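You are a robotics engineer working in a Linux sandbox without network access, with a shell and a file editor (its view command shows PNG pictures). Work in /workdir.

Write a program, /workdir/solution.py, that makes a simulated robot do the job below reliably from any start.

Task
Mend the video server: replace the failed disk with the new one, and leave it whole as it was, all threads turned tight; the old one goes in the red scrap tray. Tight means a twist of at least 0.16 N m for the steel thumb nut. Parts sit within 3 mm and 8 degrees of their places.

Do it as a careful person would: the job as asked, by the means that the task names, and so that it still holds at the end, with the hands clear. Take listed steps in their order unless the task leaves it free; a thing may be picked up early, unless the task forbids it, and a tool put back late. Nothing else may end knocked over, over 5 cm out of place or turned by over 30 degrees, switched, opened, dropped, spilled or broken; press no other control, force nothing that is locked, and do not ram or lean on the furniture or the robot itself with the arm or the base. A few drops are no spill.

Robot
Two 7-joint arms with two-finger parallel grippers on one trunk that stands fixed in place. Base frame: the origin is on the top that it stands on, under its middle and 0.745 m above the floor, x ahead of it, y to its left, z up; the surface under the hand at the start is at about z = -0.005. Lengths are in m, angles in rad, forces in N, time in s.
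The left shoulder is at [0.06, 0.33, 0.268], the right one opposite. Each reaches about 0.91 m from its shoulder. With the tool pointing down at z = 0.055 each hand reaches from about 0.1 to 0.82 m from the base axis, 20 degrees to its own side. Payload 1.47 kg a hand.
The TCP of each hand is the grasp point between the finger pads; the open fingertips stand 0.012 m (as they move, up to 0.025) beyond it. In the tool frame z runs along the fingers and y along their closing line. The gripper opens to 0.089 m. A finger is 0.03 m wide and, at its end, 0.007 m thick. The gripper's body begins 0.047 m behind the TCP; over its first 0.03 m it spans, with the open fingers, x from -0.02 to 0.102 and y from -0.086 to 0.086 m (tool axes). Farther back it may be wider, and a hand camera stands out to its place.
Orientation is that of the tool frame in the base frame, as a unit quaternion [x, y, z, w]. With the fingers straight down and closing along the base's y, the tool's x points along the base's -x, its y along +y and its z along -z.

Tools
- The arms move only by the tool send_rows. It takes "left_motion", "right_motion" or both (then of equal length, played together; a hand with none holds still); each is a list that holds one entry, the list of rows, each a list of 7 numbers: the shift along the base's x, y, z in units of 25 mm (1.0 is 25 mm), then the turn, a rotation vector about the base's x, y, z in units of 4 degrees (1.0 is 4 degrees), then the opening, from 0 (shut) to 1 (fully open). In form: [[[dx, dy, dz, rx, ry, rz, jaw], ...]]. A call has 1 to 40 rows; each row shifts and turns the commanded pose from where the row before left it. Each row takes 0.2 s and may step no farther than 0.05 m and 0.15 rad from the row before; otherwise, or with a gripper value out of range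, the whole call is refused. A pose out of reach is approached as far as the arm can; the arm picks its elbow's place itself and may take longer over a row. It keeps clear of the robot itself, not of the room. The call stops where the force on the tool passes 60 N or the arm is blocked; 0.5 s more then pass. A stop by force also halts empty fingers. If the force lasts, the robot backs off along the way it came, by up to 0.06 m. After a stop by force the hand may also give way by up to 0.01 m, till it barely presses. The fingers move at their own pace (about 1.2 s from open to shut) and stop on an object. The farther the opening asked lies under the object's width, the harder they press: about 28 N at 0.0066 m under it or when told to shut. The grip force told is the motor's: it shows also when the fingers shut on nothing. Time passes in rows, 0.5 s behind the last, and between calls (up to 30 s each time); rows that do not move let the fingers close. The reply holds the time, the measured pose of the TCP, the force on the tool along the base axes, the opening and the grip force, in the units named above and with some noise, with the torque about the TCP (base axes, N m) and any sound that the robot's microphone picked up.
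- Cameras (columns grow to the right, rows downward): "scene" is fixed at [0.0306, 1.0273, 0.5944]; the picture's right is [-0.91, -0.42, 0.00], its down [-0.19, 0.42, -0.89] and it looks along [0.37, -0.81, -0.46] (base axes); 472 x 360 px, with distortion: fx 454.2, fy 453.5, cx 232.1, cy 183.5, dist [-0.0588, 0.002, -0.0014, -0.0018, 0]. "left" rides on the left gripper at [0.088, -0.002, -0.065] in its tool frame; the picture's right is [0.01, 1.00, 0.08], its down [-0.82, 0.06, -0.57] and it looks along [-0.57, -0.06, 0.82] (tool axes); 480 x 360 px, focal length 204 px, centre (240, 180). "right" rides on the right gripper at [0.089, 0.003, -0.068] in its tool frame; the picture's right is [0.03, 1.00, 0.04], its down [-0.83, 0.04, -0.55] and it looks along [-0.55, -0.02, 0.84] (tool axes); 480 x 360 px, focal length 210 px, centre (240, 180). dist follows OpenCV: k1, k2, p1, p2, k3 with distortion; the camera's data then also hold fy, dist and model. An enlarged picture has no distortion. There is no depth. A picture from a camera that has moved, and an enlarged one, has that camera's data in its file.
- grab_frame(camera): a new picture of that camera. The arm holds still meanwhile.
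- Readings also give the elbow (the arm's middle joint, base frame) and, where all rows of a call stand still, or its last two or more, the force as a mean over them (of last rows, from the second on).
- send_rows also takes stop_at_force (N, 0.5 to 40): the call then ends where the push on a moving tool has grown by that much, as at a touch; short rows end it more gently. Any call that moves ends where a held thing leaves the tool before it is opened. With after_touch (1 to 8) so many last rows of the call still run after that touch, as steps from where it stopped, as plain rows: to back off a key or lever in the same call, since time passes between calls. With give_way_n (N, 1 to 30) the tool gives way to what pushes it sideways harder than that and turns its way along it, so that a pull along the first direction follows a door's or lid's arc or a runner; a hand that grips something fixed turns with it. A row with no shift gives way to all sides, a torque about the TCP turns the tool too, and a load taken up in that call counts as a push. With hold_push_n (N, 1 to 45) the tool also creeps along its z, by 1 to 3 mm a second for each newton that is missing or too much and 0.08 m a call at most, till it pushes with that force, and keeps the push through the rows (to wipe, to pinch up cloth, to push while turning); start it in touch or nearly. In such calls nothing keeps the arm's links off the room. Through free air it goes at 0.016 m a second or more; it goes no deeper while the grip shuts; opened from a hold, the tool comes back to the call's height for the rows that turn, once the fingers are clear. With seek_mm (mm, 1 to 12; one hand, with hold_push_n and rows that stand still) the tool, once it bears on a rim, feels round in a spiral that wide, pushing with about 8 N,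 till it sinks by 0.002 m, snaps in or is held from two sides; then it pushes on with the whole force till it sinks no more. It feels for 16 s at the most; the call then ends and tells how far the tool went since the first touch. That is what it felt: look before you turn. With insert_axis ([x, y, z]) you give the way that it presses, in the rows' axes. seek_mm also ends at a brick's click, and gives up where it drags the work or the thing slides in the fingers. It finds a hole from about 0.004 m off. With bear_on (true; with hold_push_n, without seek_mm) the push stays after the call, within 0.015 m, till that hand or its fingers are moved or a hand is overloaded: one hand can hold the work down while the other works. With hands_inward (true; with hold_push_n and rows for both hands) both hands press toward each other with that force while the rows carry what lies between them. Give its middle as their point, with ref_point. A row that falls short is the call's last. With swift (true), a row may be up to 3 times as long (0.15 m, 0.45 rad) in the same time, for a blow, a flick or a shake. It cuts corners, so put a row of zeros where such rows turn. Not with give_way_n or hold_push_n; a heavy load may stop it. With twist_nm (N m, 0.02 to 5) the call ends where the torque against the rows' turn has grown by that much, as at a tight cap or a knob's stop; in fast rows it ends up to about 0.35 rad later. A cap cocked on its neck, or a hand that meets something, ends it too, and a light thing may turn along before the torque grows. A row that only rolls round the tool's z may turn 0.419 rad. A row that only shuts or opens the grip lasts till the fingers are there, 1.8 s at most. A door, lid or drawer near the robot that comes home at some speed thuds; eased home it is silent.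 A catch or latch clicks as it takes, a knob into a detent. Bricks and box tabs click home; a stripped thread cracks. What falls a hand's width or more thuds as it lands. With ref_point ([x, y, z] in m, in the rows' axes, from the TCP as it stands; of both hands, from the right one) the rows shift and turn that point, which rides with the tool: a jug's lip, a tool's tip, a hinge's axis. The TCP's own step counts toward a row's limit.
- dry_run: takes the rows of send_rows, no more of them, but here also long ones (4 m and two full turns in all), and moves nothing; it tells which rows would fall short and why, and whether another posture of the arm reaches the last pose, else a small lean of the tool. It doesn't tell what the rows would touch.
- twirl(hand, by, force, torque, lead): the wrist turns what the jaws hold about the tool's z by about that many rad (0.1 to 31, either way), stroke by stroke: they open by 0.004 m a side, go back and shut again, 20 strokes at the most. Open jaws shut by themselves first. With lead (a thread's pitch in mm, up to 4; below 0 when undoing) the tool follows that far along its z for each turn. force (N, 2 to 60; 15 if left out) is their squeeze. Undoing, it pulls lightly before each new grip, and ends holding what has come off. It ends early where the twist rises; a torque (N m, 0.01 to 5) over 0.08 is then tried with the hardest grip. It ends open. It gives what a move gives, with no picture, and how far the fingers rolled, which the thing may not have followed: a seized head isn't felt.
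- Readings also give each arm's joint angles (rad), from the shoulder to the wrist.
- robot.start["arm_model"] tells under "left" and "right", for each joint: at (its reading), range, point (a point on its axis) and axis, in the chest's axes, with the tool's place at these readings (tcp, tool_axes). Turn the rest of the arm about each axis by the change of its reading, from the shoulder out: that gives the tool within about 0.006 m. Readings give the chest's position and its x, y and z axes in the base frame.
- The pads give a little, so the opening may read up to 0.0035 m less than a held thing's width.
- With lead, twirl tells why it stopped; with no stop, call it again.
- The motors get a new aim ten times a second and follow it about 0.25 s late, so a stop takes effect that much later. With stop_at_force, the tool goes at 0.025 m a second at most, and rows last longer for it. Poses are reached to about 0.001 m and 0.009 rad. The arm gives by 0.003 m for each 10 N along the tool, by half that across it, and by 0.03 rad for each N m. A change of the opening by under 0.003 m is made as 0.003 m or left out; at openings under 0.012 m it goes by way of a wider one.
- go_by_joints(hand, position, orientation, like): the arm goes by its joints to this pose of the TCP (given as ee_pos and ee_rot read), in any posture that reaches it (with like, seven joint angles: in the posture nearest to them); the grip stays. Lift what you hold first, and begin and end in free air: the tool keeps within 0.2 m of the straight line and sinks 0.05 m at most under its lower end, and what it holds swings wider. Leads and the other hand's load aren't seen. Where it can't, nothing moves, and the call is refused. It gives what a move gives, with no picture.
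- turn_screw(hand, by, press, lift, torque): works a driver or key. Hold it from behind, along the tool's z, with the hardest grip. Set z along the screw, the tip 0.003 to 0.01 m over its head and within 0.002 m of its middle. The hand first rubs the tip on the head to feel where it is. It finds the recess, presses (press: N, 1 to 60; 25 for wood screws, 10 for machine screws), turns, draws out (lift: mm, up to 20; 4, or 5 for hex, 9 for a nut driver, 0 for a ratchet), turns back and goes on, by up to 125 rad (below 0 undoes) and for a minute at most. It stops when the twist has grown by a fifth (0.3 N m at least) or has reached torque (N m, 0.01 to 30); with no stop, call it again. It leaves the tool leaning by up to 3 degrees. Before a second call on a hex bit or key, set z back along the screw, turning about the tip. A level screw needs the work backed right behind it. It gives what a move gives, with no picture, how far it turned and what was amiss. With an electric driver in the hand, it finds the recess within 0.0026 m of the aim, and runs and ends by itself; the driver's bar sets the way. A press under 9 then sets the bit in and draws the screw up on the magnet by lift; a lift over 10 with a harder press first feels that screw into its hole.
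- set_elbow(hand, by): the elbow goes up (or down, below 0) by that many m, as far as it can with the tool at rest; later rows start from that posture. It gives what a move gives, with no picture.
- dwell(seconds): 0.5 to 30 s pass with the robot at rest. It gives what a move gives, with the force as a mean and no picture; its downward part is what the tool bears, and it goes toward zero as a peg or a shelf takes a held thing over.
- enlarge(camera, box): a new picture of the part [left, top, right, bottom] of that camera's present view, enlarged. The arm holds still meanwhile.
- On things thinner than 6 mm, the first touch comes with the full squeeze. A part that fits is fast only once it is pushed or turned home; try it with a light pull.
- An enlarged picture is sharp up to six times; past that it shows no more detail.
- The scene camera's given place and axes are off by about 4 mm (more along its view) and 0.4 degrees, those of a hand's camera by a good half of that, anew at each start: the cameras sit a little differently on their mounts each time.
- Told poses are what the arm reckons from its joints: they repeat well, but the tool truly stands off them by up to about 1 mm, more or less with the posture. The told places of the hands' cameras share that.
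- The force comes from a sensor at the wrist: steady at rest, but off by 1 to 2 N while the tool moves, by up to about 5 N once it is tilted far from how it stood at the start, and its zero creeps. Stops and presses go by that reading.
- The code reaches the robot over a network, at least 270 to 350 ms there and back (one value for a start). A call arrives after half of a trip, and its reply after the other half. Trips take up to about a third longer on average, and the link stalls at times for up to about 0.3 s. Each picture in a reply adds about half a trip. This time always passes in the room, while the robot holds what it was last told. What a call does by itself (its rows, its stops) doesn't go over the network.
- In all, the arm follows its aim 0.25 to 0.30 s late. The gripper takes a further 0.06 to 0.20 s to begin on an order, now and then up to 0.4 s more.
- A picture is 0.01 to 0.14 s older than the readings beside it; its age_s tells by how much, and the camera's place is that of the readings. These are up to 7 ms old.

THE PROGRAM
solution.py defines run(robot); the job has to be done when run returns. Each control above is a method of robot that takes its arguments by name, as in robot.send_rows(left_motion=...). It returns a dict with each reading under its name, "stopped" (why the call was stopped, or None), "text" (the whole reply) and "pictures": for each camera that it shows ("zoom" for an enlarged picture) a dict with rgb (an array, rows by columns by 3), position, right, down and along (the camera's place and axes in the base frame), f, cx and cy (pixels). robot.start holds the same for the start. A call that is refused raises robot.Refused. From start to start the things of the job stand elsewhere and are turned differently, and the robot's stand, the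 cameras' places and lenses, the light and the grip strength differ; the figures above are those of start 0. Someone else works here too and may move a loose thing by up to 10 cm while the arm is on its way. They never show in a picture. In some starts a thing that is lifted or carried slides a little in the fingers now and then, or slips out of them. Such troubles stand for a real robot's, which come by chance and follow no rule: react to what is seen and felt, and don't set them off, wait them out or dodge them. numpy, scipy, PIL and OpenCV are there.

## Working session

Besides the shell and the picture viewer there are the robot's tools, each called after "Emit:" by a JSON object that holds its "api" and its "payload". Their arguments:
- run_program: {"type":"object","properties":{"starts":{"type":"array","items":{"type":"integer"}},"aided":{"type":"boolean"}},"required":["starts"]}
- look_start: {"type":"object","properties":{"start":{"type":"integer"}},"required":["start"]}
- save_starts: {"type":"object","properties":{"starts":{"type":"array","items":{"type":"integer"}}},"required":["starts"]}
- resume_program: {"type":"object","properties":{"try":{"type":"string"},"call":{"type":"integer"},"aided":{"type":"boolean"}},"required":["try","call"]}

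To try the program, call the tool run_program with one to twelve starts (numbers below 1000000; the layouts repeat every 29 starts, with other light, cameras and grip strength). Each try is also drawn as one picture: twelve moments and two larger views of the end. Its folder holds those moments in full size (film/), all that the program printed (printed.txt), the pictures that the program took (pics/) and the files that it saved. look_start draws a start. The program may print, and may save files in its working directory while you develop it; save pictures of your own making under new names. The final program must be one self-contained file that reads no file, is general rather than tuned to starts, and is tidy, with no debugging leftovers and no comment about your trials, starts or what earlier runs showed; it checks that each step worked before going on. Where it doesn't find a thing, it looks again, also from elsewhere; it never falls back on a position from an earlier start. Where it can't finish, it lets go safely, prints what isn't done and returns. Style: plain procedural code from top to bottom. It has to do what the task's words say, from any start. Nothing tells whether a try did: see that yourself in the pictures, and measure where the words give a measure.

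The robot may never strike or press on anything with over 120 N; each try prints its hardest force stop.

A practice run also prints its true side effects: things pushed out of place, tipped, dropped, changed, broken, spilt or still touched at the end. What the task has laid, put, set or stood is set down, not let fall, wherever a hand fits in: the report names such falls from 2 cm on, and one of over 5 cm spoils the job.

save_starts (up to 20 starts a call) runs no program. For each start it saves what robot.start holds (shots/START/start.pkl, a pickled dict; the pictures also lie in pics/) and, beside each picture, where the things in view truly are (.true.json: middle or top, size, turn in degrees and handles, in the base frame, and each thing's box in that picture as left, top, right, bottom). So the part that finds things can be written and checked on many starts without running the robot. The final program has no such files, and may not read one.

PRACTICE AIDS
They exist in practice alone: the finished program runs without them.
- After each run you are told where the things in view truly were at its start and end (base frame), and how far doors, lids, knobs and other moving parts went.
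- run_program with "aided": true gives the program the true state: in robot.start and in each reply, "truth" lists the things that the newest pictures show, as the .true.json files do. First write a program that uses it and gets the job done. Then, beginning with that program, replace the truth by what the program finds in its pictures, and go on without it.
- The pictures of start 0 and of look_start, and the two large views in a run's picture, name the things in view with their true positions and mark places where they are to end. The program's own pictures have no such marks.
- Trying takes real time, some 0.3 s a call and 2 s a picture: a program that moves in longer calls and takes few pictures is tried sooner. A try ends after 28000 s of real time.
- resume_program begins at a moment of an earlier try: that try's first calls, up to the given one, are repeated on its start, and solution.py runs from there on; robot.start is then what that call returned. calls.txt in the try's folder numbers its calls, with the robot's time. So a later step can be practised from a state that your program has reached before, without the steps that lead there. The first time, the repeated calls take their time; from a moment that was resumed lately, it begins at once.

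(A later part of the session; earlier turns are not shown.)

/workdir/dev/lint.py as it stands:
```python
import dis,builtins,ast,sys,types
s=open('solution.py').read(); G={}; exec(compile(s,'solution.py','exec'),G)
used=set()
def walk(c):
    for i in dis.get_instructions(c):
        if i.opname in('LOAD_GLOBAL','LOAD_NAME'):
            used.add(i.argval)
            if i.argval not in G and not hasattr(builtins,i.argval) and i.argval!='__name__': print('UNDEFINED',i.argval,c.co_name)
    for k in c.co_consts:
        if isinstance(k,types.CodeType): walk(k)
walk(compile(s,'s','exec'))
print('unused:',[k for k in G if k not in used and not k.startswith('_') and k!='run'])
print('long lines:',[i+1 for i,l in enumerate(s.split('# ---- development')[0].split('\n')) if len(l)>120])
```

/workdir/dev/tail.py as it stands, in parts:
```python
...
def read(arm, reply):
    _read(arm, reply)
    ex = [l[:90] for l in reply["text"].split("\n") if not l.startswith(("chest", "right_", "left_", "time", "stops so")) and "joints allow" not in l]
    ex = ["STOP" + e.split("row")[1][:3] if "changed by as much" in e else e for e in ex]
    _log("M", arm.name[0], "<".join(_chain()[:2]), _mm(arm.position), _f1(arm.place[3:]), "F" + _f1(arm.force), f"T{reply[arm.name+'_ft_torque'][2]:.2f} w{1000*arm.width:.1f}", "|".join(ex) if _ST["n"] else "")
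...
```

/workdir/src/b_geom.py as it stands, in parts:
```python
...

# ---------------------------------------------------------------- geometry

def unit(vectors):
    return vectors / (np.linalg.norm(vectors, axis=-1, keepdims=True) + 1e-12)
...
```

```bash
cd /workdir && cat src/f_task.py; cat dev/build.sh; ls dev runs
```

```text
# ---------------------------------------------------------------- nuts

def beside_server(scene, x, y, z):
    """A spot on the free part of the board, to the left of the server."""
    return np.array([max(scene.server[0][0], NEAREST) + x, scene.server[0][1] + y, z])


def over_stud(scene, nut, height):
    return point_of(scene.server, 0, nut.side * STUD_Y, height)


def nut_on_stud(arm, scene, nut, wrist):
    """The top of the nut if it is on its stud, else None."""
    guess = over_stud(scene, nut, NUT_HIGH + THREAD / 2)
    lines = []
    for ahead in (0.06, 0):
        hover(arm, guess, wrist, ahead)
        seen = sight(arm, NUT, (guess, UPRIGHT))
        if seen is None:
            return None
        lines.append(line_of_sight(arm, seen))
    top = solve(lines, 0.001)
    return top if apart(top, guess) < 0.007 else None


def stroke(arm, way, **options):
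    """Take a new grip on the nut and turn it through the wrist's range: way 1 undoes it, -1 does it up."""
    back = yaw_for(arm, arm.position, -way * SWING) - arm.aim[3]
    steps = []
    if abs(back) > 10:
        count = int(abs(back) / 23) + 1
        steps = [step(0.034), step(0.034, sideways_ease(arm))] + [step(0.034, yaw=back / count)] * count + [step(0)]
    part = way * 2 * SWING / 11
    play(arm, steps + [step(0, part * PITCH / 360 * UP, part)] * 11, **options)


def strokes_for(travel_along_stud):
    return travel_along_stud / PITCH * 360 / (2 * SWING)


def unscrew_nut(arm, nut, top):
    grasp(arm, nut, top + NUT_GRIP * UP, arm.aim[3])
    needed = int(strokes_for(NUT_SEATED + THREAD - top[2]))
    for count in range(1, needed + 6):
        stroke(arm, 1)
        level = arm.aim[2]
        if count >= needed:
            if lifts_free(arm, 0.012, 4.0):
                return
            play(arm, [step(0, (level - arm.aim[2]) * UP)])
    raise Trouble(f"the {nut.name} does not come off")


def yaw_at_loose_nut(arm, scene, pose):
    """A yaw with room to grip the wheel across; by choice with the top of a lying nut toward the camera."""
    spot, turn = pose
    outline, obstacle = (FINGER_OUTLINE, HANDLE_SIZE) if spot[2] > LID_LEVEL / 2 else (HAND_OUTLINE, LID_SIZE)

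    def room(yaw):
        points = (spot + outline @ turned(yaw).T - scene.server[0]) @ scene.server[1]
        return min((np.abs(points) - np.array(obstacle) / 2)[:, :2].max(axis=1).min(), 0.015)

    if 20 < tilt_of(turn) < 160:
        yaws = heading(turn[:, 2]) + np.array([180, 0])
    else:
        yaws = angles_of(scene.server[1])[0] + 270 - np.arange(0, 360, 15)
    return max((yaw for yaw in yaws if abs(wrist_angle(arm, spot, yaw)) < SWING_LIMIT), key=room)


def pick_up_nut(arm, scene, nut):
    """Grip a loose nut upright. One that has fallen over is first tipped back up, in stages, on the free board."""
    for _ in range(5):
        pose = find_loose_nut(arm, scene, nut)
        level = feel_level(arm, pose[0] + 0.005 * UP, yaw_at_loose_nut(arm, scene, pose), 0.018)
        set_jaw(arm, 0.05)
        pose = sight_loose_nut(arm, at_level(pose[0], level))
        if pose is None:
            continue
        tilt, yaw = tilt_of(pose[1]), yaw_at_loose_nut(arm, scene, pose)
        if tilt < 20:
            grasp(arm, nut, at_level(pose[0], level + NUT_GRIP), yaw)
            return
        grasp(arm, nut, point_of((pose[0], turned(yaw)), -0.006, 0, TIP - (0.0035 if tilt > 160 else 0.008)), yaw)
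        if tilt > 160 or abs(wrap(heading(pose[1][:, 2]) - yaw)) > 90:
            set_down(arm, beside_server(scene, 0, 0.3, TIP), 90, lean=(min(tilt, 70), 0))
        else:
            set_down(arm, beside_server(scene, 0, 0.3, TIP), 270)
        rise(arm, CLEAR)
        move(arm, arm.aim[:3], (arm.aim[3], 0, 0))
    raise Trouble(f"the {nut.name} could not be stood upright")


def take_nut_off(arm, scene, nut):
    scene.server = find(arm, SEATED_LID, scene.server, 0)
    top = nut_on_stud(arm, scene, nut, -SWING)
    if top is None:
        pick_up_nut(arm, scene, nut)
    else:
        unscrew_nut(arm, nut, top)
    rest = beside_server(scene, 0.03 * nut.side, 0.195, NUT_HIGH + NUT_GRIP)
    set_down(arm, rest, yaw_at_loose_nut(arm, scene, (rest, UPRIGHT)))


def set_nut_on_stud(arm, scene, nut):
    pick_up_nut(arm, scene, nut)
    held = must_sight(arm, HELD_NUT, (arm.position - NUT_GRIP * UP, UPRIGHT), reach=0.005)
    in_hand = (held[0] - arm.position) @ arm.turn
    stud = over_stud(scene, nut, STUD_HIGH)
    travel(arm, at_level(stud, CLEAR), yaw_for(arm, stud, SWING))
    stud = must_sight(arm, STUD, (stud, UPRIGHT), reach=0.006)[0]
    held = sight(arm, HELD_NUT, (arm.position + arm.turn @ in_hand, UPRIGHT), reach=0.005)
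    if held is None or apart(held[0], arm.position + arm.turn @ in_hand) > 0.001:
        set_down(arm, point_of(scene.server, 0.035, 0.06 * nut.side, NUT_HIGH + NUT_GRIP), arm.aim[3])
        raise Trouble(f"the {nut.name} slid in the fingers")
    bring(arm, held, (stud + (NUT_HIGH + 0.004) * UP, UPRIGHT))
    if not any(land(arm, NUT_SEATED + THREAD + NUT_GRIP, 0.002, force) for force in (3.0, 5.0)):
        raise Trouble(f"the {nut.name} did not go onto its stud")
    let_go(arm)


def screw_nut_tight(arm, nut, top):
    """Tells whether the nut took well over the twist asked for. A grip that slips on it is asked for less."""
    grasp(arm, nut, top + NUT_GRIP * UP, arm.aim[3])
    for _ in range(int(strokes_for(min(top[2] - NUT_SEATED, THREAD)) - 0.5)):
        stroke(arm, -1, twist_nm=1.5 * TIGHT)
        if arm.stopped:
            break
    arm.holds = None
    for margin in (1.9, 1.6, 1.4, 1.2):
        read(arm, arm.robot.twirl(hand=arm.name, by=15.0, force=25.0, torque=margin * TIGHT, lead=1000 * PITCH))
        arm.aim[:4] = arm.place[:4]
        tight = "rose to the torque" in arm.text
        if tight:
            break
    set_jaw(arm, 0.04)
    rise(arm, CLEAR)
    return tight


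def put_nut_on(arm, scene, nut):
    scene.server = find(arm, SEATED_LID, scene.server, 270)
    top = nut_on_stud(arm, scene, nut, SWING)
    if top is None:
        set_nut_on_stud(arm, scene, nut)
        top = nut_on_stud(arm, scene, nut, SWING)
    if top is None:
        raise Trouble(f"the {nut.name} did not stay on its stud")
    tight = screw_nut_tight(arm, nut, top)
    if feel_level(arm, at_level(top, NUT_SEATED), arm.aim[3], 0.012) > NUT_SEATED + 0.0015:
        take_nut_off(arm, scene, nut)
        raise Trouble(f"the {nut.name} did not run down to the lid")
    if not tight:
        raise Trouble(f"the {nut.name} did not get tight")


# ---------------------------------------------------------------- lid

def pick_up_lid(arm, scene, guess):
    pose = find(arm, LOOSE_LID, guess, 90, scene.lid.spot, (LID_SIZE[2], LID_LEVEL + STUD_HIGH / 2))
    yaw, *lean = angles_of(pose[1] @ turned(90))
    grasp(arm, scene.lid, point_of(pose, 0, -0.01, LID_GRIP), yaw, lean if tilt_of(pose[1]) > 2.5 else (0, 0))
    if not lifts_free(arm, 0.015, 10.0):
        raise Trouble("the lid is stuck")


def take_lid_off(arm, scene):
    pick_up_lid(arm, scene, scene.server)
    leftmost = max(nut.spot[1] for nut in scene.nuts) - scene.server[0][1]
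    set_down(arm, beside_server(scene, 0, max(leftmost + 0.13, 0.28), LID_SIZE[2] + LID_GRIP), 90)


def put_lid_on(arm, scene):
    if apart(scene.lid.spot, scene.server[0]) < LID_SIZE[1]:
        take_lid_off(arm, scene)
    scene.server = find(arm, OPEN_SERVER, scene.server, 90)
    yaw = angles_of(scene.server[1])[0] + 90
    studs = []
    for nut in scene.nuts:
        stud = over_stud(scene, nut, STUD_HIGH)
        travel(arm, at_level(stud, CLEAR), yaw, 0.06)
        studs.append(must_sight(arm, STUD, (stud, UPRIGHT), reach=0.008)[0])
    scene.server = at_level(np.mean(studs, axis=0), LID_LEVEL), turned(heading(studs[0] - studs[1]) - 90)
    pick_up_lid(arm, scene, (at_level(scene.lid.spot + (0, 0.01, 0), LID_SIZE[2]), UPRIGHT))
    travel(arm, at_level(point_of(scene.server, 0, -0.01), CLEAR), yaw)
    held = must_sight(arm, LOOSE_LID, (at_level(scene.server[0], CLEAR - LID_GRIP), scene.server[1]))
    bring(arm, held, (scene.server[0] + 0.02 * UP, scene.server[1]))
    if not land(arm, arm.aim[2] - 0.02, 0.004, force=7.0):
        raise Trouble("the lid did not go over the studs")
    let_go(arm)


# ---------------------------------------------------------------- disks

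def bay_pose(server, y, way=0):
    return point_of(server, 0, y, -DISK_SUNK), server[1] @ turned(way)


def feel_tab(arm, pose, yaw):
    """The level of a disk's top face."""
    return feel_level(arm, point_of(pose, z=TAB_SIZE[2]), yaw, 0.012) - TAB_SIZE[2]


def grip_way(arm, *poses):
    """Which of the two ways round, 0 or 180, leaves the wrist most room at all of these poses."""
    return min((0, 180), key=lambda way: max(abs(wrist_angle(arm, spot, angles_of(turn)[0] + way))
                                             for spot, turn in poses))


def grasp_standing_disk(arm, scene, disk, goal):
    """Gives the way round in which the hand holds it."""
    spot, turn = find_standing_disk(arm, scene, disk)
    yaw = easy_yaw(arm, spot, 270 + wrap(angles_of(turn)[0], 180))
    level = feel_tab(arm, (spot, turn), yaw)
    travel(arm, at_level(spot, CLEAR), yaw, JAW_OPEN)
    pose = must_sight(arm, DISK, (at_level(spot, level), turn), swing=180)
    way = grip_way(arm, pose, goal)
    grasp(arm, disk, pose[0] + DISK_GRIP * UP, angles_of(pose[1])[0] + way)
    return way


def grasp_disk_in_bay(arm, scene, disk, way):
    pose = bay_pose(scene.server, *scene.bay)
    yaw = angles_of(pose[1])[0] + way
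    level = feel_tab(arm, pose, yaw)
    scene.seat_level = min(scene.seat_level, level)
    grasp(arm, disk, at_level(pose[0], level + DISK_GRIP), yaw)


def look_into_server(arm, scene):
    """Measure the open server, leaving out the bay that is worked on. Gives a picture of the bays."""
    bays = [y for y in BAY_Y if scene.bay is None or y != scene.bay[0]]
    scene.server = find(arm, open_server_part(bays), scene.server, 270)
    return picture(arm, bay_pose(scene.server, 0)[0], 0.08)


def find_failed_disk(arm, scene):
    cam = look_into_server(arm, scene)
    colour, y = max((RED * tab_colour(cam, bay_pose(scene.server, y)), y) for y in BAY_Y)
    if colour < 0.15:
        raise Trouble("no disk is marked as failed")
    scene.bay = y, max((0, 180), key=lambda way: refine(cam, arrow_edges, bay_pose(scene.server, y, way), SLIDE, 4)[1])
    scene.new.spot = point_of(scene.server, y=-0.2)


def scrap_failed_disk(arm, scene):
    tray = find_tray(arm, point_of(scene.server, y=-0.32))
    cam = look_into_server(arm, scene)
    bay = bay_pose(scene.server, *scene.bay)
    if RED * tab_colour(cam, bay) > 0.15:
        way = grip_way(arm, bay, tray)
        grasp_disk_in_bay(arm, scene, scene.failed, way)
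        if not strain(arm, 1, 52.0, "pop"):
            raise Trouble("the failed disk is stuck")
    else:
        way = grasp_standing_disk(arm, scene, scene.failed, tray)
    rise(arm, HIGH)
    set_down(arm, point_of(tray, z=DISK_SIZE[2] + DISK_GRIP), angles_of(tray[1])[0] + way)
    rise(arm, CLEAR)
    if apart(find_tray(arm, tray[0])[0], scene.failed.spot) > 0.05:
        raise Trouble("the failed disk is not in the tray")


def insert_new_disk(arm, scene):
    bay = bay_pose(scene.server, *scene.bay)
    way = grasp_standing_disk(arm, scene, scene.new, bay)
    rise(arm, HIGH)
    travel(arm, at_level(bay[0], HIGH), angles_of(bay[1])[0] + way)
    in_view = open_server_part([y for y in BAY_Y if abs(y - scene.bay[0]) > 0.05])
    scene.server = unless_moved(scene.server, must_sight(arm, in_view, scene.server))
    bay = bay_pose(scene.server, *scene.bay)
    seen = must_sight(arm, HELD_DISK, (arm.position - DISK_GRIP * UP, bay[1]), reach=0.008, swing=0)
    held = unless_moved((arm.position - DISK_GRIP * UP, arm.turn @ turned(way)), seen)
    bring(arm, held, (bay[0] + (DISK_SIZE[2] + 0.03) * UP, bay[1]))
    level = arm.aim[2] - DISK_SIZE[2] - 0.03
    for _ in range(4):
        if land(arm, level, 0.009, force=12.0):
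            return
        play(arm, [step(0, 2 * sideways_ease(arm) + 0.012 * UP)])
    raise Trouble("the new disk did not go into its bay")


def fit_new_disk(arm, scene):
    look_into_server(arm, scene)
    bay = bay_pose(scene.server, *scene.bay)
    if apart(scene.new.spot, bay[0]) > 0.02:
        insert_new_disk(arm, scene)
    else:
        grasp_disk_in_bay(arm, scene, scene.new, grip_way(arm, bay))
    snapped = strain(arm, -1, 48.0, "snap")
    let_go(arm)
    rise(arm, CLEAR - 0.025)
    proud = feel_tab(arm, bay_pose(scene.server, *scene.bay), arm.aim[3]) - scene.seat_level
    if proud > (0.001 if snapped else 0.0006):
        raise Trouble("the new disk is not home")


# ---------------------------------------------------------------- the job

def duck(arm):
    move(arm, at_level(arm.position, min(arm.position[2], OVERLOOK)))


def park(arm):
    spot = np.array([0.32, 0.07 + arm.side * 0.41, 0.33])
    travel(arm, spot, easy_yaw(arm, spot, -90 * arm.side))


def make_scene():
    """What is known of the things; until they are seen they are sought straight ahead."""
    ahead = np.array([NEAREST, 0.05, LID_LEVEL])
    nut = partial(SimpleNamespace, spot=ahead, width=2 * NUT_RADIUS, opening=0.036, carried_at=CLEAR)
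    disk = partial(SimpleNamespace, spot=ahead, width=TAB_SIZE[1], opening=0.022, carried_at=HIGH)
    return SimpleNamespace(
        server=(ahead, UPRIGHT), bay=None, seat_level=np.inf,
        nuts=(nut(name="left nut", side=1), nut(name="right nut", side=-1)),
        lid=SimpleNamespace(name="lid", spot=ahead, width=HANDLE_SIZE[0], opening=0.036, carried_at=CLEAR),
        failed=disk(name="failed disk", colour=RED), new=disk(name="new disk", colour=BLUE))


def attempt(name, action, arm, *things):
    for _ in range(TRIES):
        try:
            back_off(arm)
            action(arm, *things)
            return True
        except (Trouble, arm.robot.Refused) as trouble:
            print(f"{name}: {trouble}")
    return False


def run(robot):
    left, right, scene = make_arm(robot, LEFT), make_arm(robot, RIGHT), make_scene()
    left_nut, right_nut = scene.nuts
    steps = [
        ("lowering the left hand", duck, left),
        ("parking the left hand", park, left),
        ("lowering the right hand", duck, right),
        ("gauging the right hand", calibrate, right, scene),
        ("parking the right hand", park, right),
        ("gauging the left hand", calibrate, left, scene),
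        ("taking off the left nut", take_nut_off, left, scene, left_nut),
        ("taking off the right nut", take_nut_off, left, scene, right_nut),
        ("taking off the lid", take_lid_off, left, scene),
        ("parking the left hand", park, left),
        ("finding the failed disk", find_failed_disk, right, scene),
        ("scrapping the failed disk", scrap_failed_disk, right, scene),
        ("fitting the new disk", fit_new_disk, right, scene),
        ("parking the right hand", park, right),
        ("putting on the lid", put_lid_on, left, scene),
        ("screwing on the right nut", put_nut_on, left, scene, right_nut),
        ("screwing on the left nut", put_nut_on, left, scene, left_nut),
    ]
    while steps and attempt(*steps[0]):
        steps.pop(0)
    for arm in (left, right):
        attempt(f"parking the {arm.name} hand", park, arm)
    print("Not done: " + ", ".join(name for name, *_ in steps) if steps else "The server is mended.")
#!/bin/sh
cd /workdir
if [ "$1" = final ]; then cat src/*.py > solution.py; else cat src/*.py dev/tail.py $1 > solution.py; fi
python3 -c "import ast;ast.parse(open('solution.py').read())" && wc -l solution.py
python3 dev/lint.py; python3 dev/mock.py
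dev:
aided1.py
base.py
build.sh
f.sh
l.sh
lint.py
m.py
mock.py
n.py
ov.py
ov_left0.png
ov_left1.png
ov_left2.png
ov_right0.png
ov_right1.png
ov_right2.png
ov_scene0.png
ov_scene1.png
ov_scene2.png
s.png
sheet.py
shelf.py
t1.py
tail.py
u.py
v.py
x1.py
x2.py
x3.py
x4.py
xs.py

runs:
002_start1
004_start0
005_start0
006_start0
007_start0
008_start0
009_start0
010_start0
011_start0
012_start1
012_start2
012_start3
014_start4
014_start5
014_start6
014_start7
015_start6
016_start6
017_start0
017_start10
017_start11
017_start12
017_start13
017_start14
017_start15
017_start4
017_start5
017_start7
017_start8
017_start9
018_start0
018_start11
018_start7
019_start10
019_start12
019_start13
019_start14
019_start15
019_start16
019_start17
019_start18
019_start4
019_start5
019_start8
019_start9
020_start13
020_start16
020_start18
021_start11
021_start13
021_start18
021_start7
```

```bash
cd /workdir && cat dev/tail.py dev/x4.py dev/n.py dev/l.sh dev/v.py; head -5 src/b_geom.py; tail -5 src/a_head.py; cat dev/mock.py | head -60
```

```text
# ---- development logging
import warnings as _w; _w.simplefilter("ignore")
import sys as _sys, time as _time, traceback as _tb
_LOG = open("log.txt", "w"); _ST = {"t": 0, "n": 0, "truth": []}
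def _log(*a):
    print(f"{_ST['n']:3d} {_ST['t']:4.0f}", *a, file=_LOG, flush=True)
def _mm(v): return "(" + ",".join(f"{1000*x:.1f}" for x in v) + ")"
def _f1(v, n=1): return "(" + ",".join(f"{x:.{n}f}" for x in v) + ")"
def _chain():
    f = _sys._getframe(2); out = []
    while f and f.f_code.co_name != "run":
        n = f.f_code.co_name
        if not n.startswith(("_", "<")) and n not in ("play",): out.append(n)
        f = f.f_back
    return out
class _Spy:
    def __init__(s, r): s._r = r
    def __getattr__(s, k):
        v = getattr(s._r, k)
        if k in ("start", "Refused") or not callable(v): return v
        def _call(**kw):
            r = v(**kw); _ST["n"] += 1
            if "time_s" in r: _ST["t"] = r["time_s"]
            if r.get("truth") and k in ("grab_frame", "enlarge"):
                _ST["truth"] = r["truth"]
                for t in r["truth"]:
                    if "centre" in t and t["name"] in ("video server", "server lid", "new disk", "failed disk", "steel thumb nut"):
                        _log("  TRUTH", t["name"], t["centre"], t.get("yaw"), t.get("tilt"))
            return r
        return _call
_read = read
def read(arm, reply):
    _read(arm, reply)
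    ex = [l[:90] for l in reply["text"].split("\n") if not l.startswith(("chest", "right_", "left_", "time", "stops so")) and "joints allow" not in l]
    ex = ["STOP" + e.split("row")[1][:3] if "changed by as much" in e else e for e in ex]
    _log("M", arm.name[0], "<".join(_chain()[:2]), _mm(arm.position), _f1(arm.place[3:]), "F" + _f1(arm.force), f"T{reply[arm.name+'_ft_torque'][2]:.2f} w{1000*arm.width:.1f}", "|".join(ex) if _ST["n"] else "")
_match = match
def match(cam, model, centre, *a, **k):
    t = _time.process_time(); found = _match(cam, model, centre, *a, **k)
    p = found[0][0]
    _log("V", getattr(model, "__name__", "partial"), _mm(p[0]), "d" + _mm(p[0] - centre), _f1(angles_of(p[1])), _f1([f[1] for f in found], 2), f"{_time.process_time()-t:.1f}s")
    return found
def _spy(name):
    fn = globals()[name]
    def _wrapped(*a, **k):
        out = fn(*a, **k)
        if name == "calibrate": _log("R calibrate", a[0].name, _mm(a[0].camera_fix), f"board {1000*a[0].board:.1f}")
        elif isinstance(out, tuple) and len(out) == 2 and getattr(out[1], "shape", 0) == (3, 3): _log("R", name, _mm(out[0]), _f1(angles_of(out[1])), f"tilt {tilt_of(out[1]):.0f} to {heading(out[1][:,2]):.0f}")
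        elif isinstance(out, float): _log("R", name, f"{out:.4f}")
        elif isinstance(out, np.ndarray): _log("R", name, _mm(out))
        else: _log("R", name, out)
        return out
    globals()[name] = _wrapped
for _n in ("calibrate", "feel_level", "tray_in", "tab_colour", "sight_loose_nut", "nut_on_stud"): _spy(_n)
def _init(self, *a):
    Exception.__init__(self, *a); _log("X TROUBLE", *a)
Trouble.__init__ = _init
_run = run
def run(robot):
    try:
        _run(_Spy(robot))
    except Exception:
        _log("X CRASH", _tb.format_exc()); print("CRASH", _tb.format_exc()[-100:])

import random as _rnd
def _nuts(): return [(t["centre"],t["tilt"]) for t in _ST["truth"] if "nut" in t["name"]]
def _run(robot):
    _rnd.seed(int(robot.start["left_ee_pos"][0]*1e4))
    left, right, scene = make_arm(robot, LEFT), make_arm(robot, RIGHT), make_scene(); arm=left; nut=scene.nuts[0]
    duck(left); park(left); duck(right); park(right); calibrate(left,scene)
    if not attempt("off",take_nut_off,arm,scene,nut): return
    for k in range(4):
        if not attempt("pick",pick_up_nut,arm,scene,nut): return
        rise(arm,CLEAR)
        if k==0:
            travel(arm,over_stud(scene,nut,CLEAR-LID_LEVEL),270); arm.holds=None
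            play(arm,[step(0,(0,0.024,0))]*_rnd.choice([0,1])+[step(0.05,(0,0.024,0))]*4)
        else:
            travel(arm,beside_server(scene,_rnd.uniform(0,0.04),0.28,CLEAR),_rnd.uniform(70,200),lean=(_rnd.uniform(35,60),0))
            if k==1: lower(arm,0.12)
            arm.holds=None; set_jaw(arm,0.05)
        nut.spot=arm.position; _log("X DROP",k)
        rise(arm,CLEAR); move(arm, arm.aim[:3], (arm.aim[3], 0, 0))
        t=_ST["t"]; ok=attempt("recover",take_nut_off,arm,scene,nut); print(k,ok,round(_ST["t"]-t))
        if not ok: return
# zoomed nut looks of some runs: is the true nut in them, and how do they fit
import sys; sys.path.insert(0,'dev')
from v import *
import warnings; warnings.simplefilter('ignore')
def looks(run):
    st=state(run); out=[]; last=[]
    for n,o in sorted(st.items()):
        T=[(np.array(eval(t[t.index('['):t.index(']')+1]))-[0,0,o['board']],int(t.split()[-1])) for t in o['truth'] if 'nut' in t]
        if o['fits'] and o['fits'][0][0]=='whole_nut_edges':
            f=o['fits'][0]; top=f[1][0]-f[3]+[0,0,0.0055]
            hit=[t for t in T if np.linalg.norm(t[0]-top)<0.025]
            out.append((run,n,top,hit[0] if hit else None,[x[2][0] for x in o['fits']],st))
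    return out
if __name__=='__main__':
    L=[x for r in sorted(glob.glob(sys.argv[1])) for x in looks(r)]
    pos=[x for x in L if x[3] is not None]; neg=sorted((x for x in L if x[3] is None),key=lambda x:-max(x[4]))
    for x in pos: print('T',x[0][9:],x[1],x[3][1],np.array(x[4]))
    print('false',len(neg),[float(max(x[4])) for x in neg[:20]])
    show=pos[::max(1,len(pos)//8)][:8]+neg[:8:2]; ims=[]
    for run,n,top,hit,s,st in show:
        c,o=cam_of(run,n,st); f=max(o['fits'],key=lambda f:f[2][0])
        q=G['project'](c,f[1][0]); im=draw(G,c,[(G['whole_nut_edges'],f[1])],size=(960,720))[::-1,::-1]
        k=960/c['rgb'].shape[1]; r=int(0.024*c['f']/((f[1][0]-c['position'])@c['along'])*k)
        im=cv2.getRectSubPix(im.copy(),(2*r,2*r),(float(q[0]*k),float(q[1]*k))); im=cv2.resize(im,(240,240),interpolation=cv2.INTER_AREA)[::-1,::-1].copy()
        cv2.putText(im,f"{run[14:]}:{n} {max(s):.2f}",(4,16),0,0.5,(0,255,255),1); ims.append(im)
    sheet(ims,6)
#!/bin/sh
# l.sh start from to [pattern]
d=$1; case $d in runs*) ;; *) d=$(ls -d runs/*_start$1 | tail -1);; esac
awk -v a=$2 -v b=$3 '$1>=a && $1<=b' $d/log.txt | grep -E "${4:- (M|V|R|X) }" | sed 's/ M / /; s/_edges//; s/ (0.0,0.0,0.0)//; s/ [0-9.]*s$//; s/^ *//; s/  */ /g' | cut -c1-${5:-140}
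# v.py run n1 n2 ... : draw logged fits on pictures
import sys; sys.path.insert(0,'dev')
from u import *
G=src()
def state(run):
    """per call number: camera fix, board, arm turn"""
    fix={'l':np.zeros(3),'r':np.zeros(3)}; board={'l':0.005,'r':0.005}; last=None; out={}
    for l in open(run+'/log.txt'):
        w=l.split()
        if len(w)<4 or not w[0].isdigit(): continue
        n=int(w[0]); v=[np.array(eval(x)) for x in re.findall(r'\([-0-9.,]+\)',l)]
        if w[2]=='M': last=(w[3],v[0]/1000,G['turned'](*v[1]))
        if w[2]=='R' and w[3]=='calibrate': fix[w[4][0]]=v[0]/1000; board[w[4][0]]=float(w[-1])/1000
        if last:
            o=out.setdefault(n,dict(arm=last,fix=fix[last[0]].copy(),board=board[last[0]],fits=[],truth=[]))
            if w[2]=='V': o['fits'].append((w[3],(v[0]/1000,G['turned'](*v[2])),v[3],v[1]/1000))
            if w[2]=='TRUTH': o['truth'].append(l.split('TRUTH ')[1].strip())
    return out
def pic_of(run):
    ns=[int(l.split()[0]) for l in open(run+'/calls.txt') if l.split()[3:4] in (['grab_frame'],['enlarge'])]
    fs=sorted((f for f in glob.glob(run+'/pics/*.png') if '/000_' not in f),key=lambda f:int(f.split('/')[-1].split('_')[0]))
    return dict(zip(ns,fs))
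def cam_of(run,n,st=None):
    o=(st or state(run))[n]; c=load(pic_of(run)[n])
    c['position']=c['position']+o['arm'][2]@o['fix']-np.array([0,0,o['board']]); return c,o
def rundir(s): return s if s.startswith('runs') else sorted(glob.glob(f'runs/*_start{s}'))[-1]
if __name__=='__main__':
    ims=[]
    for a in sys.argv[1:]:
        s,ns=a.split(':'); run=rundir(s); st=state(run)
        for n in map(int,ns.split(',')):
            c,o=cam_of(run,n,st)
            ims.append(draw(G,c,[(G[m if m.endswith('edges') else 'open_server_edges'],p) for m,p,_,_ in o['fits'][-1:]],label=f'{s}:{n}',size=(480,360)))
    sheet(ims,min(3,len(ims)))

# Freedoms of a fit, as rows of (shift, spin)
SLIDE, SHIFT, FREE = np.eye(6)[:2], np.eye(6)[:3], np.eye(6)
SLIDE_SPIN, SHIFT_SPIN = np.eye(6)[[0, 1, 5]], np.eye(6)[[0, 1, 2, 5]]

HIGH = 0.39             # passes over the open server with a disk

# Freedoms of a fit, as rows of (shift, spin)
SLIDE, SHIFT, FREE = np.eye(6)[:2], np.eye(6)[:3], np.eye(6)
SLIDE_SPIN, SHIFT_SPIN = np.eye(6)[[0, 1, 5]], np.eye(6)[[0, 1, 2, 5]]
# kinematic smoke test: exercises all code paths with faked contacts and sightings; argv[1] = chance of a faked fault
import sys,os,pickle,random,io,contextlib,numpy as np,traceback
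from scipy.spatial.transform import Rotation as R
src=open('/workdir/solution.py').read(); start=pickle.load(open('/workdir/shots/1/start.pkl','rb'))
os.makedirs('/tmp/mock',exist_ok=True); os.chdir('/tmp/mock')
def frames():
    f=sys._getframe(1); out={}
    while f: out.setdefault(f.f_code.co_name,f.f_locals); f=f.f_back
    return out
class Robot:
    class Refused(Exception): pass
    def __init__(s,p):
        s.start=start; s.t=0; s.n=0; s.bad=lambda k=1:random.random()<p*k
        s.a={h:dict(p=np.array(start[h+'_ee_pos']),R=R.from_quat(start[h+'_ee_rot']),w=0.089,held=0) for h in('left','right')}
    def reply(s,stopped=None,text=''):
        r=dict(stopped=stopped,text=text,time_s=s.t); s.n+=1; assert s.n<6000,'endless'
        for h,a in s.a.items():
            sg=1 if h=='left' else -1; x=a['R'].apply([-1,0,0])
            rel=(np.arctan2(x[1],x[0])-np.arctan2(a['p'][1]-sg*0.33,a['p'][0]-0.06))%(2*np.pi)-np.pi
            r.update({h+'_ee_pos':a['p'].tolist(),h+'_ee_rot':a['R'].as_quat().tolist(),h+'_wrist_force':[0,0,0],h+'_ft_torque':[0,0,a.get('T',0)],h+'_grip_width':a['w'],h+'_grip_force':0,h+'_joint angles':[0]*6+[sg*rel],h+'_elbow':[0,0,0.5]})
        return r
    def send_rows(s,left_motion=None,right_motion=None,**k):
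        a=s.a['left' if left_motion else 'right']; rows=(left_motion or right_motion)[0]; F=frames(); z0=a['p'][2]
        assert 1<=len(rows)<=40 and all(type(x) is float for r in rows for x in r)
        for r in np.array(rows):
            v=np.radians(r[3:6]*4); roll=np.linalg.norm(np.cross(v,a['R'].apply([0,0,1])))<0.005
            assert np.linalg.norm(r[:3])<=2.0001 and np.linalg.norm(v)<=(0.419 if roll else 0.15) and 0<=r[6]<=1,r
            a['p']=a['p']+r[:3]*0.025; a['R']=R.from_rotvec(v)*a['R']
        s.t+=0.2*len(rows)+0.9
        if 'grasp' in F and 'travel' not in F and r[6]==0: a['held']=0 if s.bad() else F['grasp']['thing'].width
        elif r[6]*0.089>a['held'] or s.bad(0.1): a['held']=0
        a['w']=max(r[6]*0.089,a['held']); a['T']=0.3 if 'tighten' in F and abs(np.array(rows)[:,5]).sum()>0 and random.random()<0.5 else 0
        if 'land' in F and 'stop_at_force' in k and a['p'][2]<F['land']['level']+F['land']['arm'].board:
            a['p'][2]=F['land']['level']+F['land']['arm'].board+0.0015+(0.02 if s.bad() else 0); return s.reply('force')
        if 'stop_at_force' in k and s.bad(): return s.reply('force')
        if 'twist_nm' in k and random.random()<0.3: return s.reply('twist')
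        return s.reply(None,'heard: pop snap' if 'strain' in F and not s.bad() else '')
    def twirl(s,hand,**k): s.a[hand].update(w=0.032,held=0); return s.reply(None,'' if s.bad() else 'rose to the torque')
    def dwell(s,seconds): return s.reply()
    def go_by_joints(s,hand,position,orientation,like=None):
        if s.bad(): raise s.Refused('no')
        s.a[hand].update(p=np.array(position),R=R.from_quat(orientation)); return s.reply()
    def cam(s,h):
        c=dict(start['pictures'][h])
        if h=='scene': return c
        a=s.a[h]; d=a['R']*R.from_quat(start[h+'_ee_rot']).inv()
        c['position']=a['p']+d.apply(c['position']-start[h+'_ee_pos'])
        for k in('right','down','along'): c[k]=d.apply(c[k])
        return c
    def grab_frame(s,camera): return dict(pictures={camera:s.cam(camera)},stopped=None,text='')
    def enlarge(s,camera,box):
        assert 0<=box[0]<box[2]<=480 and 0<=box[1]<box[3]<=360,box
        return dict(pictures={'zoom':s.cam(camera)},stopped=None,text='')
seen=set()
def once(p,seed):
    random.seed(seed); G={}; exec(compile(src,'solution.py','exec'),G); rob=Robot(p); real=dict(G)
    def match(cam,model,centre,reach,step,turns,freedoms,*a,**k):
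        key=getattr(model,'__name__','p'),len(freedoms)
        if key not in seen: seen.add(key); real['match'](cam,model,centre,min(reach,3*step),step,turns[:2],freedoms,*a,**k)
        return [((np.array(centre),turns[len(turns)//2]),0.1 if rob.bad() or ('nut_on_stud' in frames() and 'put_nut_on' in frames() and 'top' not in frames()['put_nut_on']) else 0.9+(0.05 if rob.bad(3) else 0))]
```

```bash
cd /workdir && python3 - <<'E'
s=open('src/b_geom.py').read()
i=s.index('\n\n# ---------------------------------------------------------------- geometry')
open('src/b_geom.py','w').write(s[i:])
E
head -5 src/b_geom.py; sh dev/build.sh
```

```text
# ---------------------------------------------------------------- geometry

def unit(vectors):
1146 solution.py
unused: []
long lines: []
mock: 219 calls 566s: The server is mended.
mock faults ok
```

Emit:
{"api": "run_program", "payload": {"starts": [19,20,21,22,23,24], "aided": true}}

```text
start 19: the program ran to its end; ended at 868 s after 306 calls; force stops 0; side effects: none; picture: runs/022_start19/film.png
truly, at the start (base frame, m): server lid middle [0.342, 0.134, 0.2], turned -83.0 degrees; new disk middle [0.338, -0.064, 0.087], turned 91.0 degrees; steel thumb nut middle [0.331, 0.228, 0.199], turned -83.0 degrees; steel thumb nut middle [0.354, 0.041, 0.199], turned -83.0 degrees; red scrap tray top [0.338, -0.217, 0.007], turned 90.0 degrees; video server middle [0.342, 0.134, 0.102], turned -83.0 degrees; red scrap tray middle [0.338, -0.217, 0.02], turned 90.0 degrees; grey kitting board middle [0.336, 0.126, 0.018], turned -89.0 degrees
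truly, at the end (base frame, m): server lid middle [0.343, 0.135, 0.2], turned -83.0 degrees; steel thumb nut middle [0.33, 0.228, 0.199], turned -13.0 degrees; steel thumb nut middle [0.353, 0.041, 0.199], turned -18.0 degrees; failed disk middle [0.338, -0.218, 0.091], turned -90.0 degrees; red scrap tray top [0.338, -0.217, 0.007], turned 90.0 degrees; red scrap tray middle [0.338, -0.217, 0.02], turned 90.0 degrees; teal t-shirt middle [0.528, -0.477, 0.037], its own corners (two of the hem, then the upper outer ends) [[0.529, -0.605, -0.002], [0.505, -0.465, -0.002], [0.656, -0.574, -0.002], [0.468, -0.553, -0.002]], the middle of its top edge [0.558, -0.344, 0.001], 13% lying open; server leaflet middle [0.617, 0.427, 0.125], turned -91.0 degrees; grey tote middle [0.549, -0.476, 0.036], turned 1.0 degrees; video server middle [0.342, 0.134, 0.102], turned -83.0 degrees
The server is mended.

start 20: the program ran to its end; ended at 912 s after 302 calls; force stops 0; side effects: none; picture: runs/022_start20/film.png
truly, at the start (base frame, m): server lid middle [0.325, 0.134, 0.206], turned -88.0 degrees; new disk middle [0.316, -0.055, 0.093], turned 92.0 degrees; steel thumb nut middle [0.322, 0.228, 0.205], turned -88.0 degrees; steel thumb nut middle [0.328, 0.04, 0.205], turned -88.0 degrees; red scrap tray top [0.327, -0.212, 0.013], turned 95.0 degrees; video server middle [0.325, 0.134, 0.108], turned -88.0 degrees; red scrap tray middle [0.327, -0.212, 0.027], turned 95.0 degrees; terminal block middle [0.384, 0.375, 0.751], turned -88.0 degrees; grey kitting board middle [0.308, 0.135, 0.024], turned -88.0 degrees; terminal block middle [0.382, 0.412, 0.751], turned -88.0 degrees; green kitting board middle [0.493, 0.142, 0.738],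 turned -88.0 degrees; terminal block middle [0.381, 0.449, 0.751], turned -88.0 degrees; orange fuse middle [0.461, 0.452, 0.75], turned -88.0 degrees; server leaflet middle [0.58, 0.515, 0.131], turned -85.0 degrees; terminal block middle [0.379, 0.486, 0.751], turned -88.0 degrees; purple fuse middle [0.459, 0.489, 0.75], turned -88.0 degrees
truly, at the end (base frame, m): server lid middle [0.326, 0.135, 0.205], turned -88.0 degrees; steel thumb nut middle [0.322, 0.228, 0.204], turned -126.0 degrees; steel thumb nut middle [0.328, 0.04, 0.204], turned -133.0 degrees; failed disk middle [0.326, -0.21, 0.097], turned -85.0 degrees; red scrap tray top [0.327, -0.212, 0.013], turned 95.0 degrees; red scrap tray middle [0.327, -0.212, 0.027], turned 95.0 degrees; server leaflet middle [0.58, 0.515, 0.131], turned -85.0 degrees; teal t-shirt middle [0.517, -0.463, 0.044], its own corners (two of the hem, then the upper outer ends) [[0.521, -0.591, 0.004], [0.493, -0.452, 0.004], [0.647, -0.557, 0.004], [0.459, -0.541, 0.004]], the middle of its top edge [0.543, -0.329, 0.007], 13% lying open; grey tote middle [0.537, -0.461, 0.045], turned 2.0 degrees; terminal block middle [0.379, 0.486, 0.751], turned -88.0 degrees; terminal block middle [0.381, 0.449, 0.751], turned -88.0 degrees; terminal block middle [0.378, 0.523, 0.751], turned -88.0 degrees; terminal block middle [0.382, 0.412, 0.751], turned -88.0 degrees; video server middle [0.325, 0.134, 0.108], turned -88.0 degrees; terminal block middle [0.384, 0.375, 0.751], turned -88.0 degrees; purple fuse middle [0.459, 0.489, 0.75], turned -88.0 degrees
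The server is mended.

start 21: the program ran to its end; ended at 717 s after 269 calls; force stops 0; side effects: none; picture: runs/022_start21/film.png
truly, at the start (base frame, m): server lid middle [0.295, 0.098, 0.205], turned -89.0 degrees; new disk middle [0.297, -0.092, 0.092], turned 91.0 degrees; steel thumb nut middle [0.294, 0.192, 0.204], turned -89.0 degrees; steel thumb nut middle [0.296, 0.004, 0.204], turned -89.0 degrees; red scrap tray top [0.306, -0.229, 0.012], turned -96.0 degrees; video server middle [0.295, 0.098, 0.107], turned -89.0 degrees; brass thumb nut middle [0.373, -0.187, 0.746], turned -89.0 degrees; relay middle [0.372, -0.117, 0.752], turned -89.0 degrees; grey kitting board middle [0.295, 0.098, 0.023], turned -89.0 degrees; red scrap tray middle [0.306, -0.229, 0.026], turned -96.0 degrees; green kitting board middle [0.48, 0.099, 0.737], turned -89.0 degrees; steel power box middle [0.48, 0.099, 0.775], turned -89.0 degrees; terminal block middle [0.378, 0.298, 0.75], turned -89.0 degrees; terminal block middle [0.378, 0.335, 0.75], turned -89.0 degrees
truly, at the end (base frame, m): server lid middle [0.303, 0.095, 0.205], turned -88.0 degrees; steel thumb nut middle [0.365, 0.293, 0.016], turned -3.0 degrees; steel thumb nut middle [0.329, 0.232, 0.016], turned 18.0 degrees; failed disk middle [0.305, -0.228, 0.096], turned -96.0 degrees; red scrap tray top [0.306, -0.229, 0.012], turned -96.0 degrees; red scrap tray middle [0.306, -0.229, 0.026], turned -96.0 degrees; server leaflet middle [0.585, 0.466, 0.13], turned -88.0 degrees; teal t-shirt middle [0.485, -0.506, 0.043], its own corners (two of the hem, then the upper outer ends) [[0.486, -0.635, 0.003], [0.462, -0.495, 0.003], [0.613, -0.604, 0.003], [0.425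, -0.582, 0.003]], the middle of its top edge [0.516, -0.373, 0.006], 13% lying open; grey tote middle [0.506, -0.505, 0.042], turned 1.0 degrees; terminal block middle [0.377, 0.483, 0.75], turned -89.0 degrees; terminal block middle [0.377, 0.446, 0.75], turned -89.0 degrees; terminal block middle [0.377, 0.409, 0.75], turned -89.0 degrees; terminal block middle [0.378, 0.372, 0.75], turned -89.0 degrees; brass thumb nut middle [0.373, -0.187, 0.746], turned -89.0 degrees; terminal block middle [0.378, 0.335, 0.75], turned -89.0 degrees
screwing on the right nut: the left hand met something on its way down
screwing on the right nut: the left hand met something on its way down
screwing on the right nut: the left hand met something on its way down
screwing on the right nut: the left hand met something on its way down
screwing on the right nut: the left hand met something on its way down
Not done: screwing on the right nut, screwing on the left nut

start 22: the program ran to its end; ended at 1036 s after 357 calls; force stops 0; side effects: none; picture: runs/022_start22/film.png
truly, at the start (base frame, m): server lid middle [0.366, 0.103, 0.202], turned -87.0 degrees; new disk middle [0.375, -0.087, 0.089], turned 93.0 degrees; steel thumb nut middle [0.361, 0.197, 0.201], turned -87.0 degrees; steel thumb nut middle [0.37, 0.009, 0.2], turned -87.0 degrees; red scrap tray top [0.4, -0.223, 0.009], turned 99.0 degrees; video server middle [0.366, 0.103, 0.104], turned -87.0 degrees; grey kitting board middle [0.366, 0.103, 0.02], turned -87.0 degrees; red scrap tray middle [0.4, -0.223, 0.023], turned 99.0 degrees
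truly, at the end (base frame, m): server lid middle [0.367, 0.103, 0.201], turned -87.0 degrees; steel thumb nut middle [0.361, 0.197, 0.2], turned -19.0 degrees; steel thumb nut middle [0.371, 0.009, 0.2], turned 69.0 degrees; failed disk middle [0.4, -0.223, 0.093], turned -81.0 degrees; red scrap tray top [0.4, -0.223, 0.008], turned 99.0 degrees; red scrap tray middle [0.4, -0.223, 0.022], turned 99.0 degrees; server leaflet middle [0.643, 0.468, 0.127], turned -89.0 degrees; teal t-shirt middle [0.58, -0.492, 0.039], its own corners (two of the hem, then the upper outer ends) [[0.586, -0.621, 0.0], [0.557, -0.482, 0.0], [0.712, -0.585, 0.0], [0.523, -0.571, 0.0]], the middle of its top edge [0.605, -0.358, 0.003], 13% lying open
putting on the lid: the lid did not go over the studs
screwing on the right nut: the right nut slid in the fingers
The server is mended.

start 23: the program ran to its end; ended at 881 s after 319 calls; force stops 0; side effects: none; picture: runs/022_start23/film.png
truly, at the start (base frame, m): server lid middle [0.345, 0.051, 0.2], turned -94.0 degrees; new disk middle [0.333, -0.138, 0.087], turned 86.0 degrees; steel thumb nut middle [0.352, 0.145, 0.199], turned -94.0 degrees; steel thumb nut middle [0.339, -0.043, 0.199], turned -94.0 degrees; red scrap tray top [0.337, -0.286, 0.007], turned 76.0 degrees; video server middle [0.345, 0.051, 0.102], turned -94.0 degrees; green kitting board middle [0.53, 0.039, 0.732], turned -94.0 degrees; steel power box middle [0.53, 0.039, 0.77], turned -94.0 degrees; terminal block middle [0.443, 0.245, 0.745], turned -94.0 degrees; terminal block middle [0.446, 0.282, 0.745], turned -94.0 degrees; grey kitting board middle [0.345, 0.051, 0.018], turned -94.0 degrees; terminal block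 middle [0.448, 0.319, 0.745], turned -94.0 degrees; terminal block middle [0.451, 0.356, 0.745], turned -94.0 degrees
truly, at the end (base frame, m): server lid middle [0.346, 0.052, 0.2], turned -94.0 degrees; steel thumb nut middle [0.352, 0.145, 0.199], turned -27.0 degrees; steel thumb nut middle [0.339, -0.043, 0.199], turned -18.0 degrees; failed disk middle [0.336, -0.286, 0.091], turned -104.0 degrees; red scrap tray top [0.337, -0.286, 0.007], turned 76.0 degrees; red scrap tray middle [0.337, -0.286, 0.021], turned 76.0 degrees; teal t-shirt middle [0.49, -0.565, 0.038], its own corners (two of the hem, then the upper outer ends) [[0.481, -0.694, -0.001], [0.468, -0.552, -0.002], [0.61, -0.673, -0.002], [0.424, -0.637, -0.002]], the middle of its top edge [0.53, -0.435, 0.001], 13% lying open; grey tote middle [0.51, -0.566, 0.041], turned -4.0 degrees; server leaflet middle [0.655, 0.347, 0.125], turned -96.0 degrees; terminal block middle [0.453, 0.393, 0.745], turned -94.0 degrees
The server is mended.

start 24: the program ran to its end; ended at 839 s after 299 calls; force stops 0; side effects: none; picture: runs/022_start24/film.png
truly, at the start (base frame, m): server lid middle [0.34, 0.123, 0.203], turned -87.0 degrees; new disk middle [0.327, -0.071, 0.091], turned 89.0 degrees; steel thumb nut middle [0.335, 0.217, 0.202], turned -87.0 degrees; steel thumb nut middle [0.344, 0.03, 0.202], turned -87.0 degrees; red scrap tray top [0.323, -0.206, 0.01], turned 93.0 degrees; video server middle [0.34, 0.123, 0.106], turned -87.0 degrees; relay middle [0.402, -0.098, 0.75], turned -91.0 degrees; brass thumb nut middle [0.4, -0.168, 0.744], turned -91.0 degrees; battery strap middle [0.475, -0.174, 0.748], turned -91.0 degrees; green kitting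 board middle [0.517, 0.115, 0.736], turned -91.0 degrees; steel power box middle [0.517, 0.115, 0.774], turned -91.0 degrees; server leaflet middle [0.621, 0.416, 0.129], turned -90.0 degrees; grey kitting board middle [0.332, 0.119, 0.021], turned -91.0 degrees; red scrap tray middle [0.323, -0.206, 0.022], turned 93.0 degrees; stand-by battery middle [0.57, -0.157, 0.762], turned -91.0 degrees
truly, at the end (base frame, m): server lid middle [0.341, 0.46, 0.018], turned -89.0 degrees; server disk middle [0.337, 0.177, 0.103], turned -87.0 degrees; server disk middle [0.339, 0.141, 0.103], turned -87.0 degrees; new disk middle [0.341, 0.105, 0.103], turned -87.0 degrees; server disk middle [0.343, 0.069, 0.103], turned -87.0 degrees; steel thumb nut middle [0.311, 0.318, 0.014], turned 18.0 degrees; failed disk middle [0.323, -0.205, 0.094], turned -87.0 degrees; red scrap tray top [0.323, -0.206, 0.01], turned 93.0 degrees; red scrap tray middle [0.323, -0.206, 0.022], turned 93.0 degrees; teal t-shirt middle [0.501, -0.491, 0.041], its own corners (two of the hem, then the upper outer ends) [[0.497, -0.619, 0.001], [0.479, -0.478, 0.001], [0.625, -0.593, 0.001], [0.439, -0.565, 0.001]], the middle of its top edge [0.536, -0.359, 0.004], 13% lying open; server leaflet middle [0.621, 0.416, 0.129], turned -90.0 degrees; grey tote middle [0.522, -0.491, 0.038], turned -1.0 degrees; video server middle [0.34, 0.123, 0.106], turned -87.0 degrees
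taking off the right nut: the right nut slipped out of the fingers
putting on the lid: the lid is not to be seen where it should be
putting on the lid: the lid is not to be seen where it should be
putting on the lid: the lid is not to be seen where it should be
putting on the lid: the lid is not to be seen where it should be
putting on the lid: the lid is not to be seen where it should be
Not done: putting on the lid, screwing on the right nut, screwing on the left nut
```

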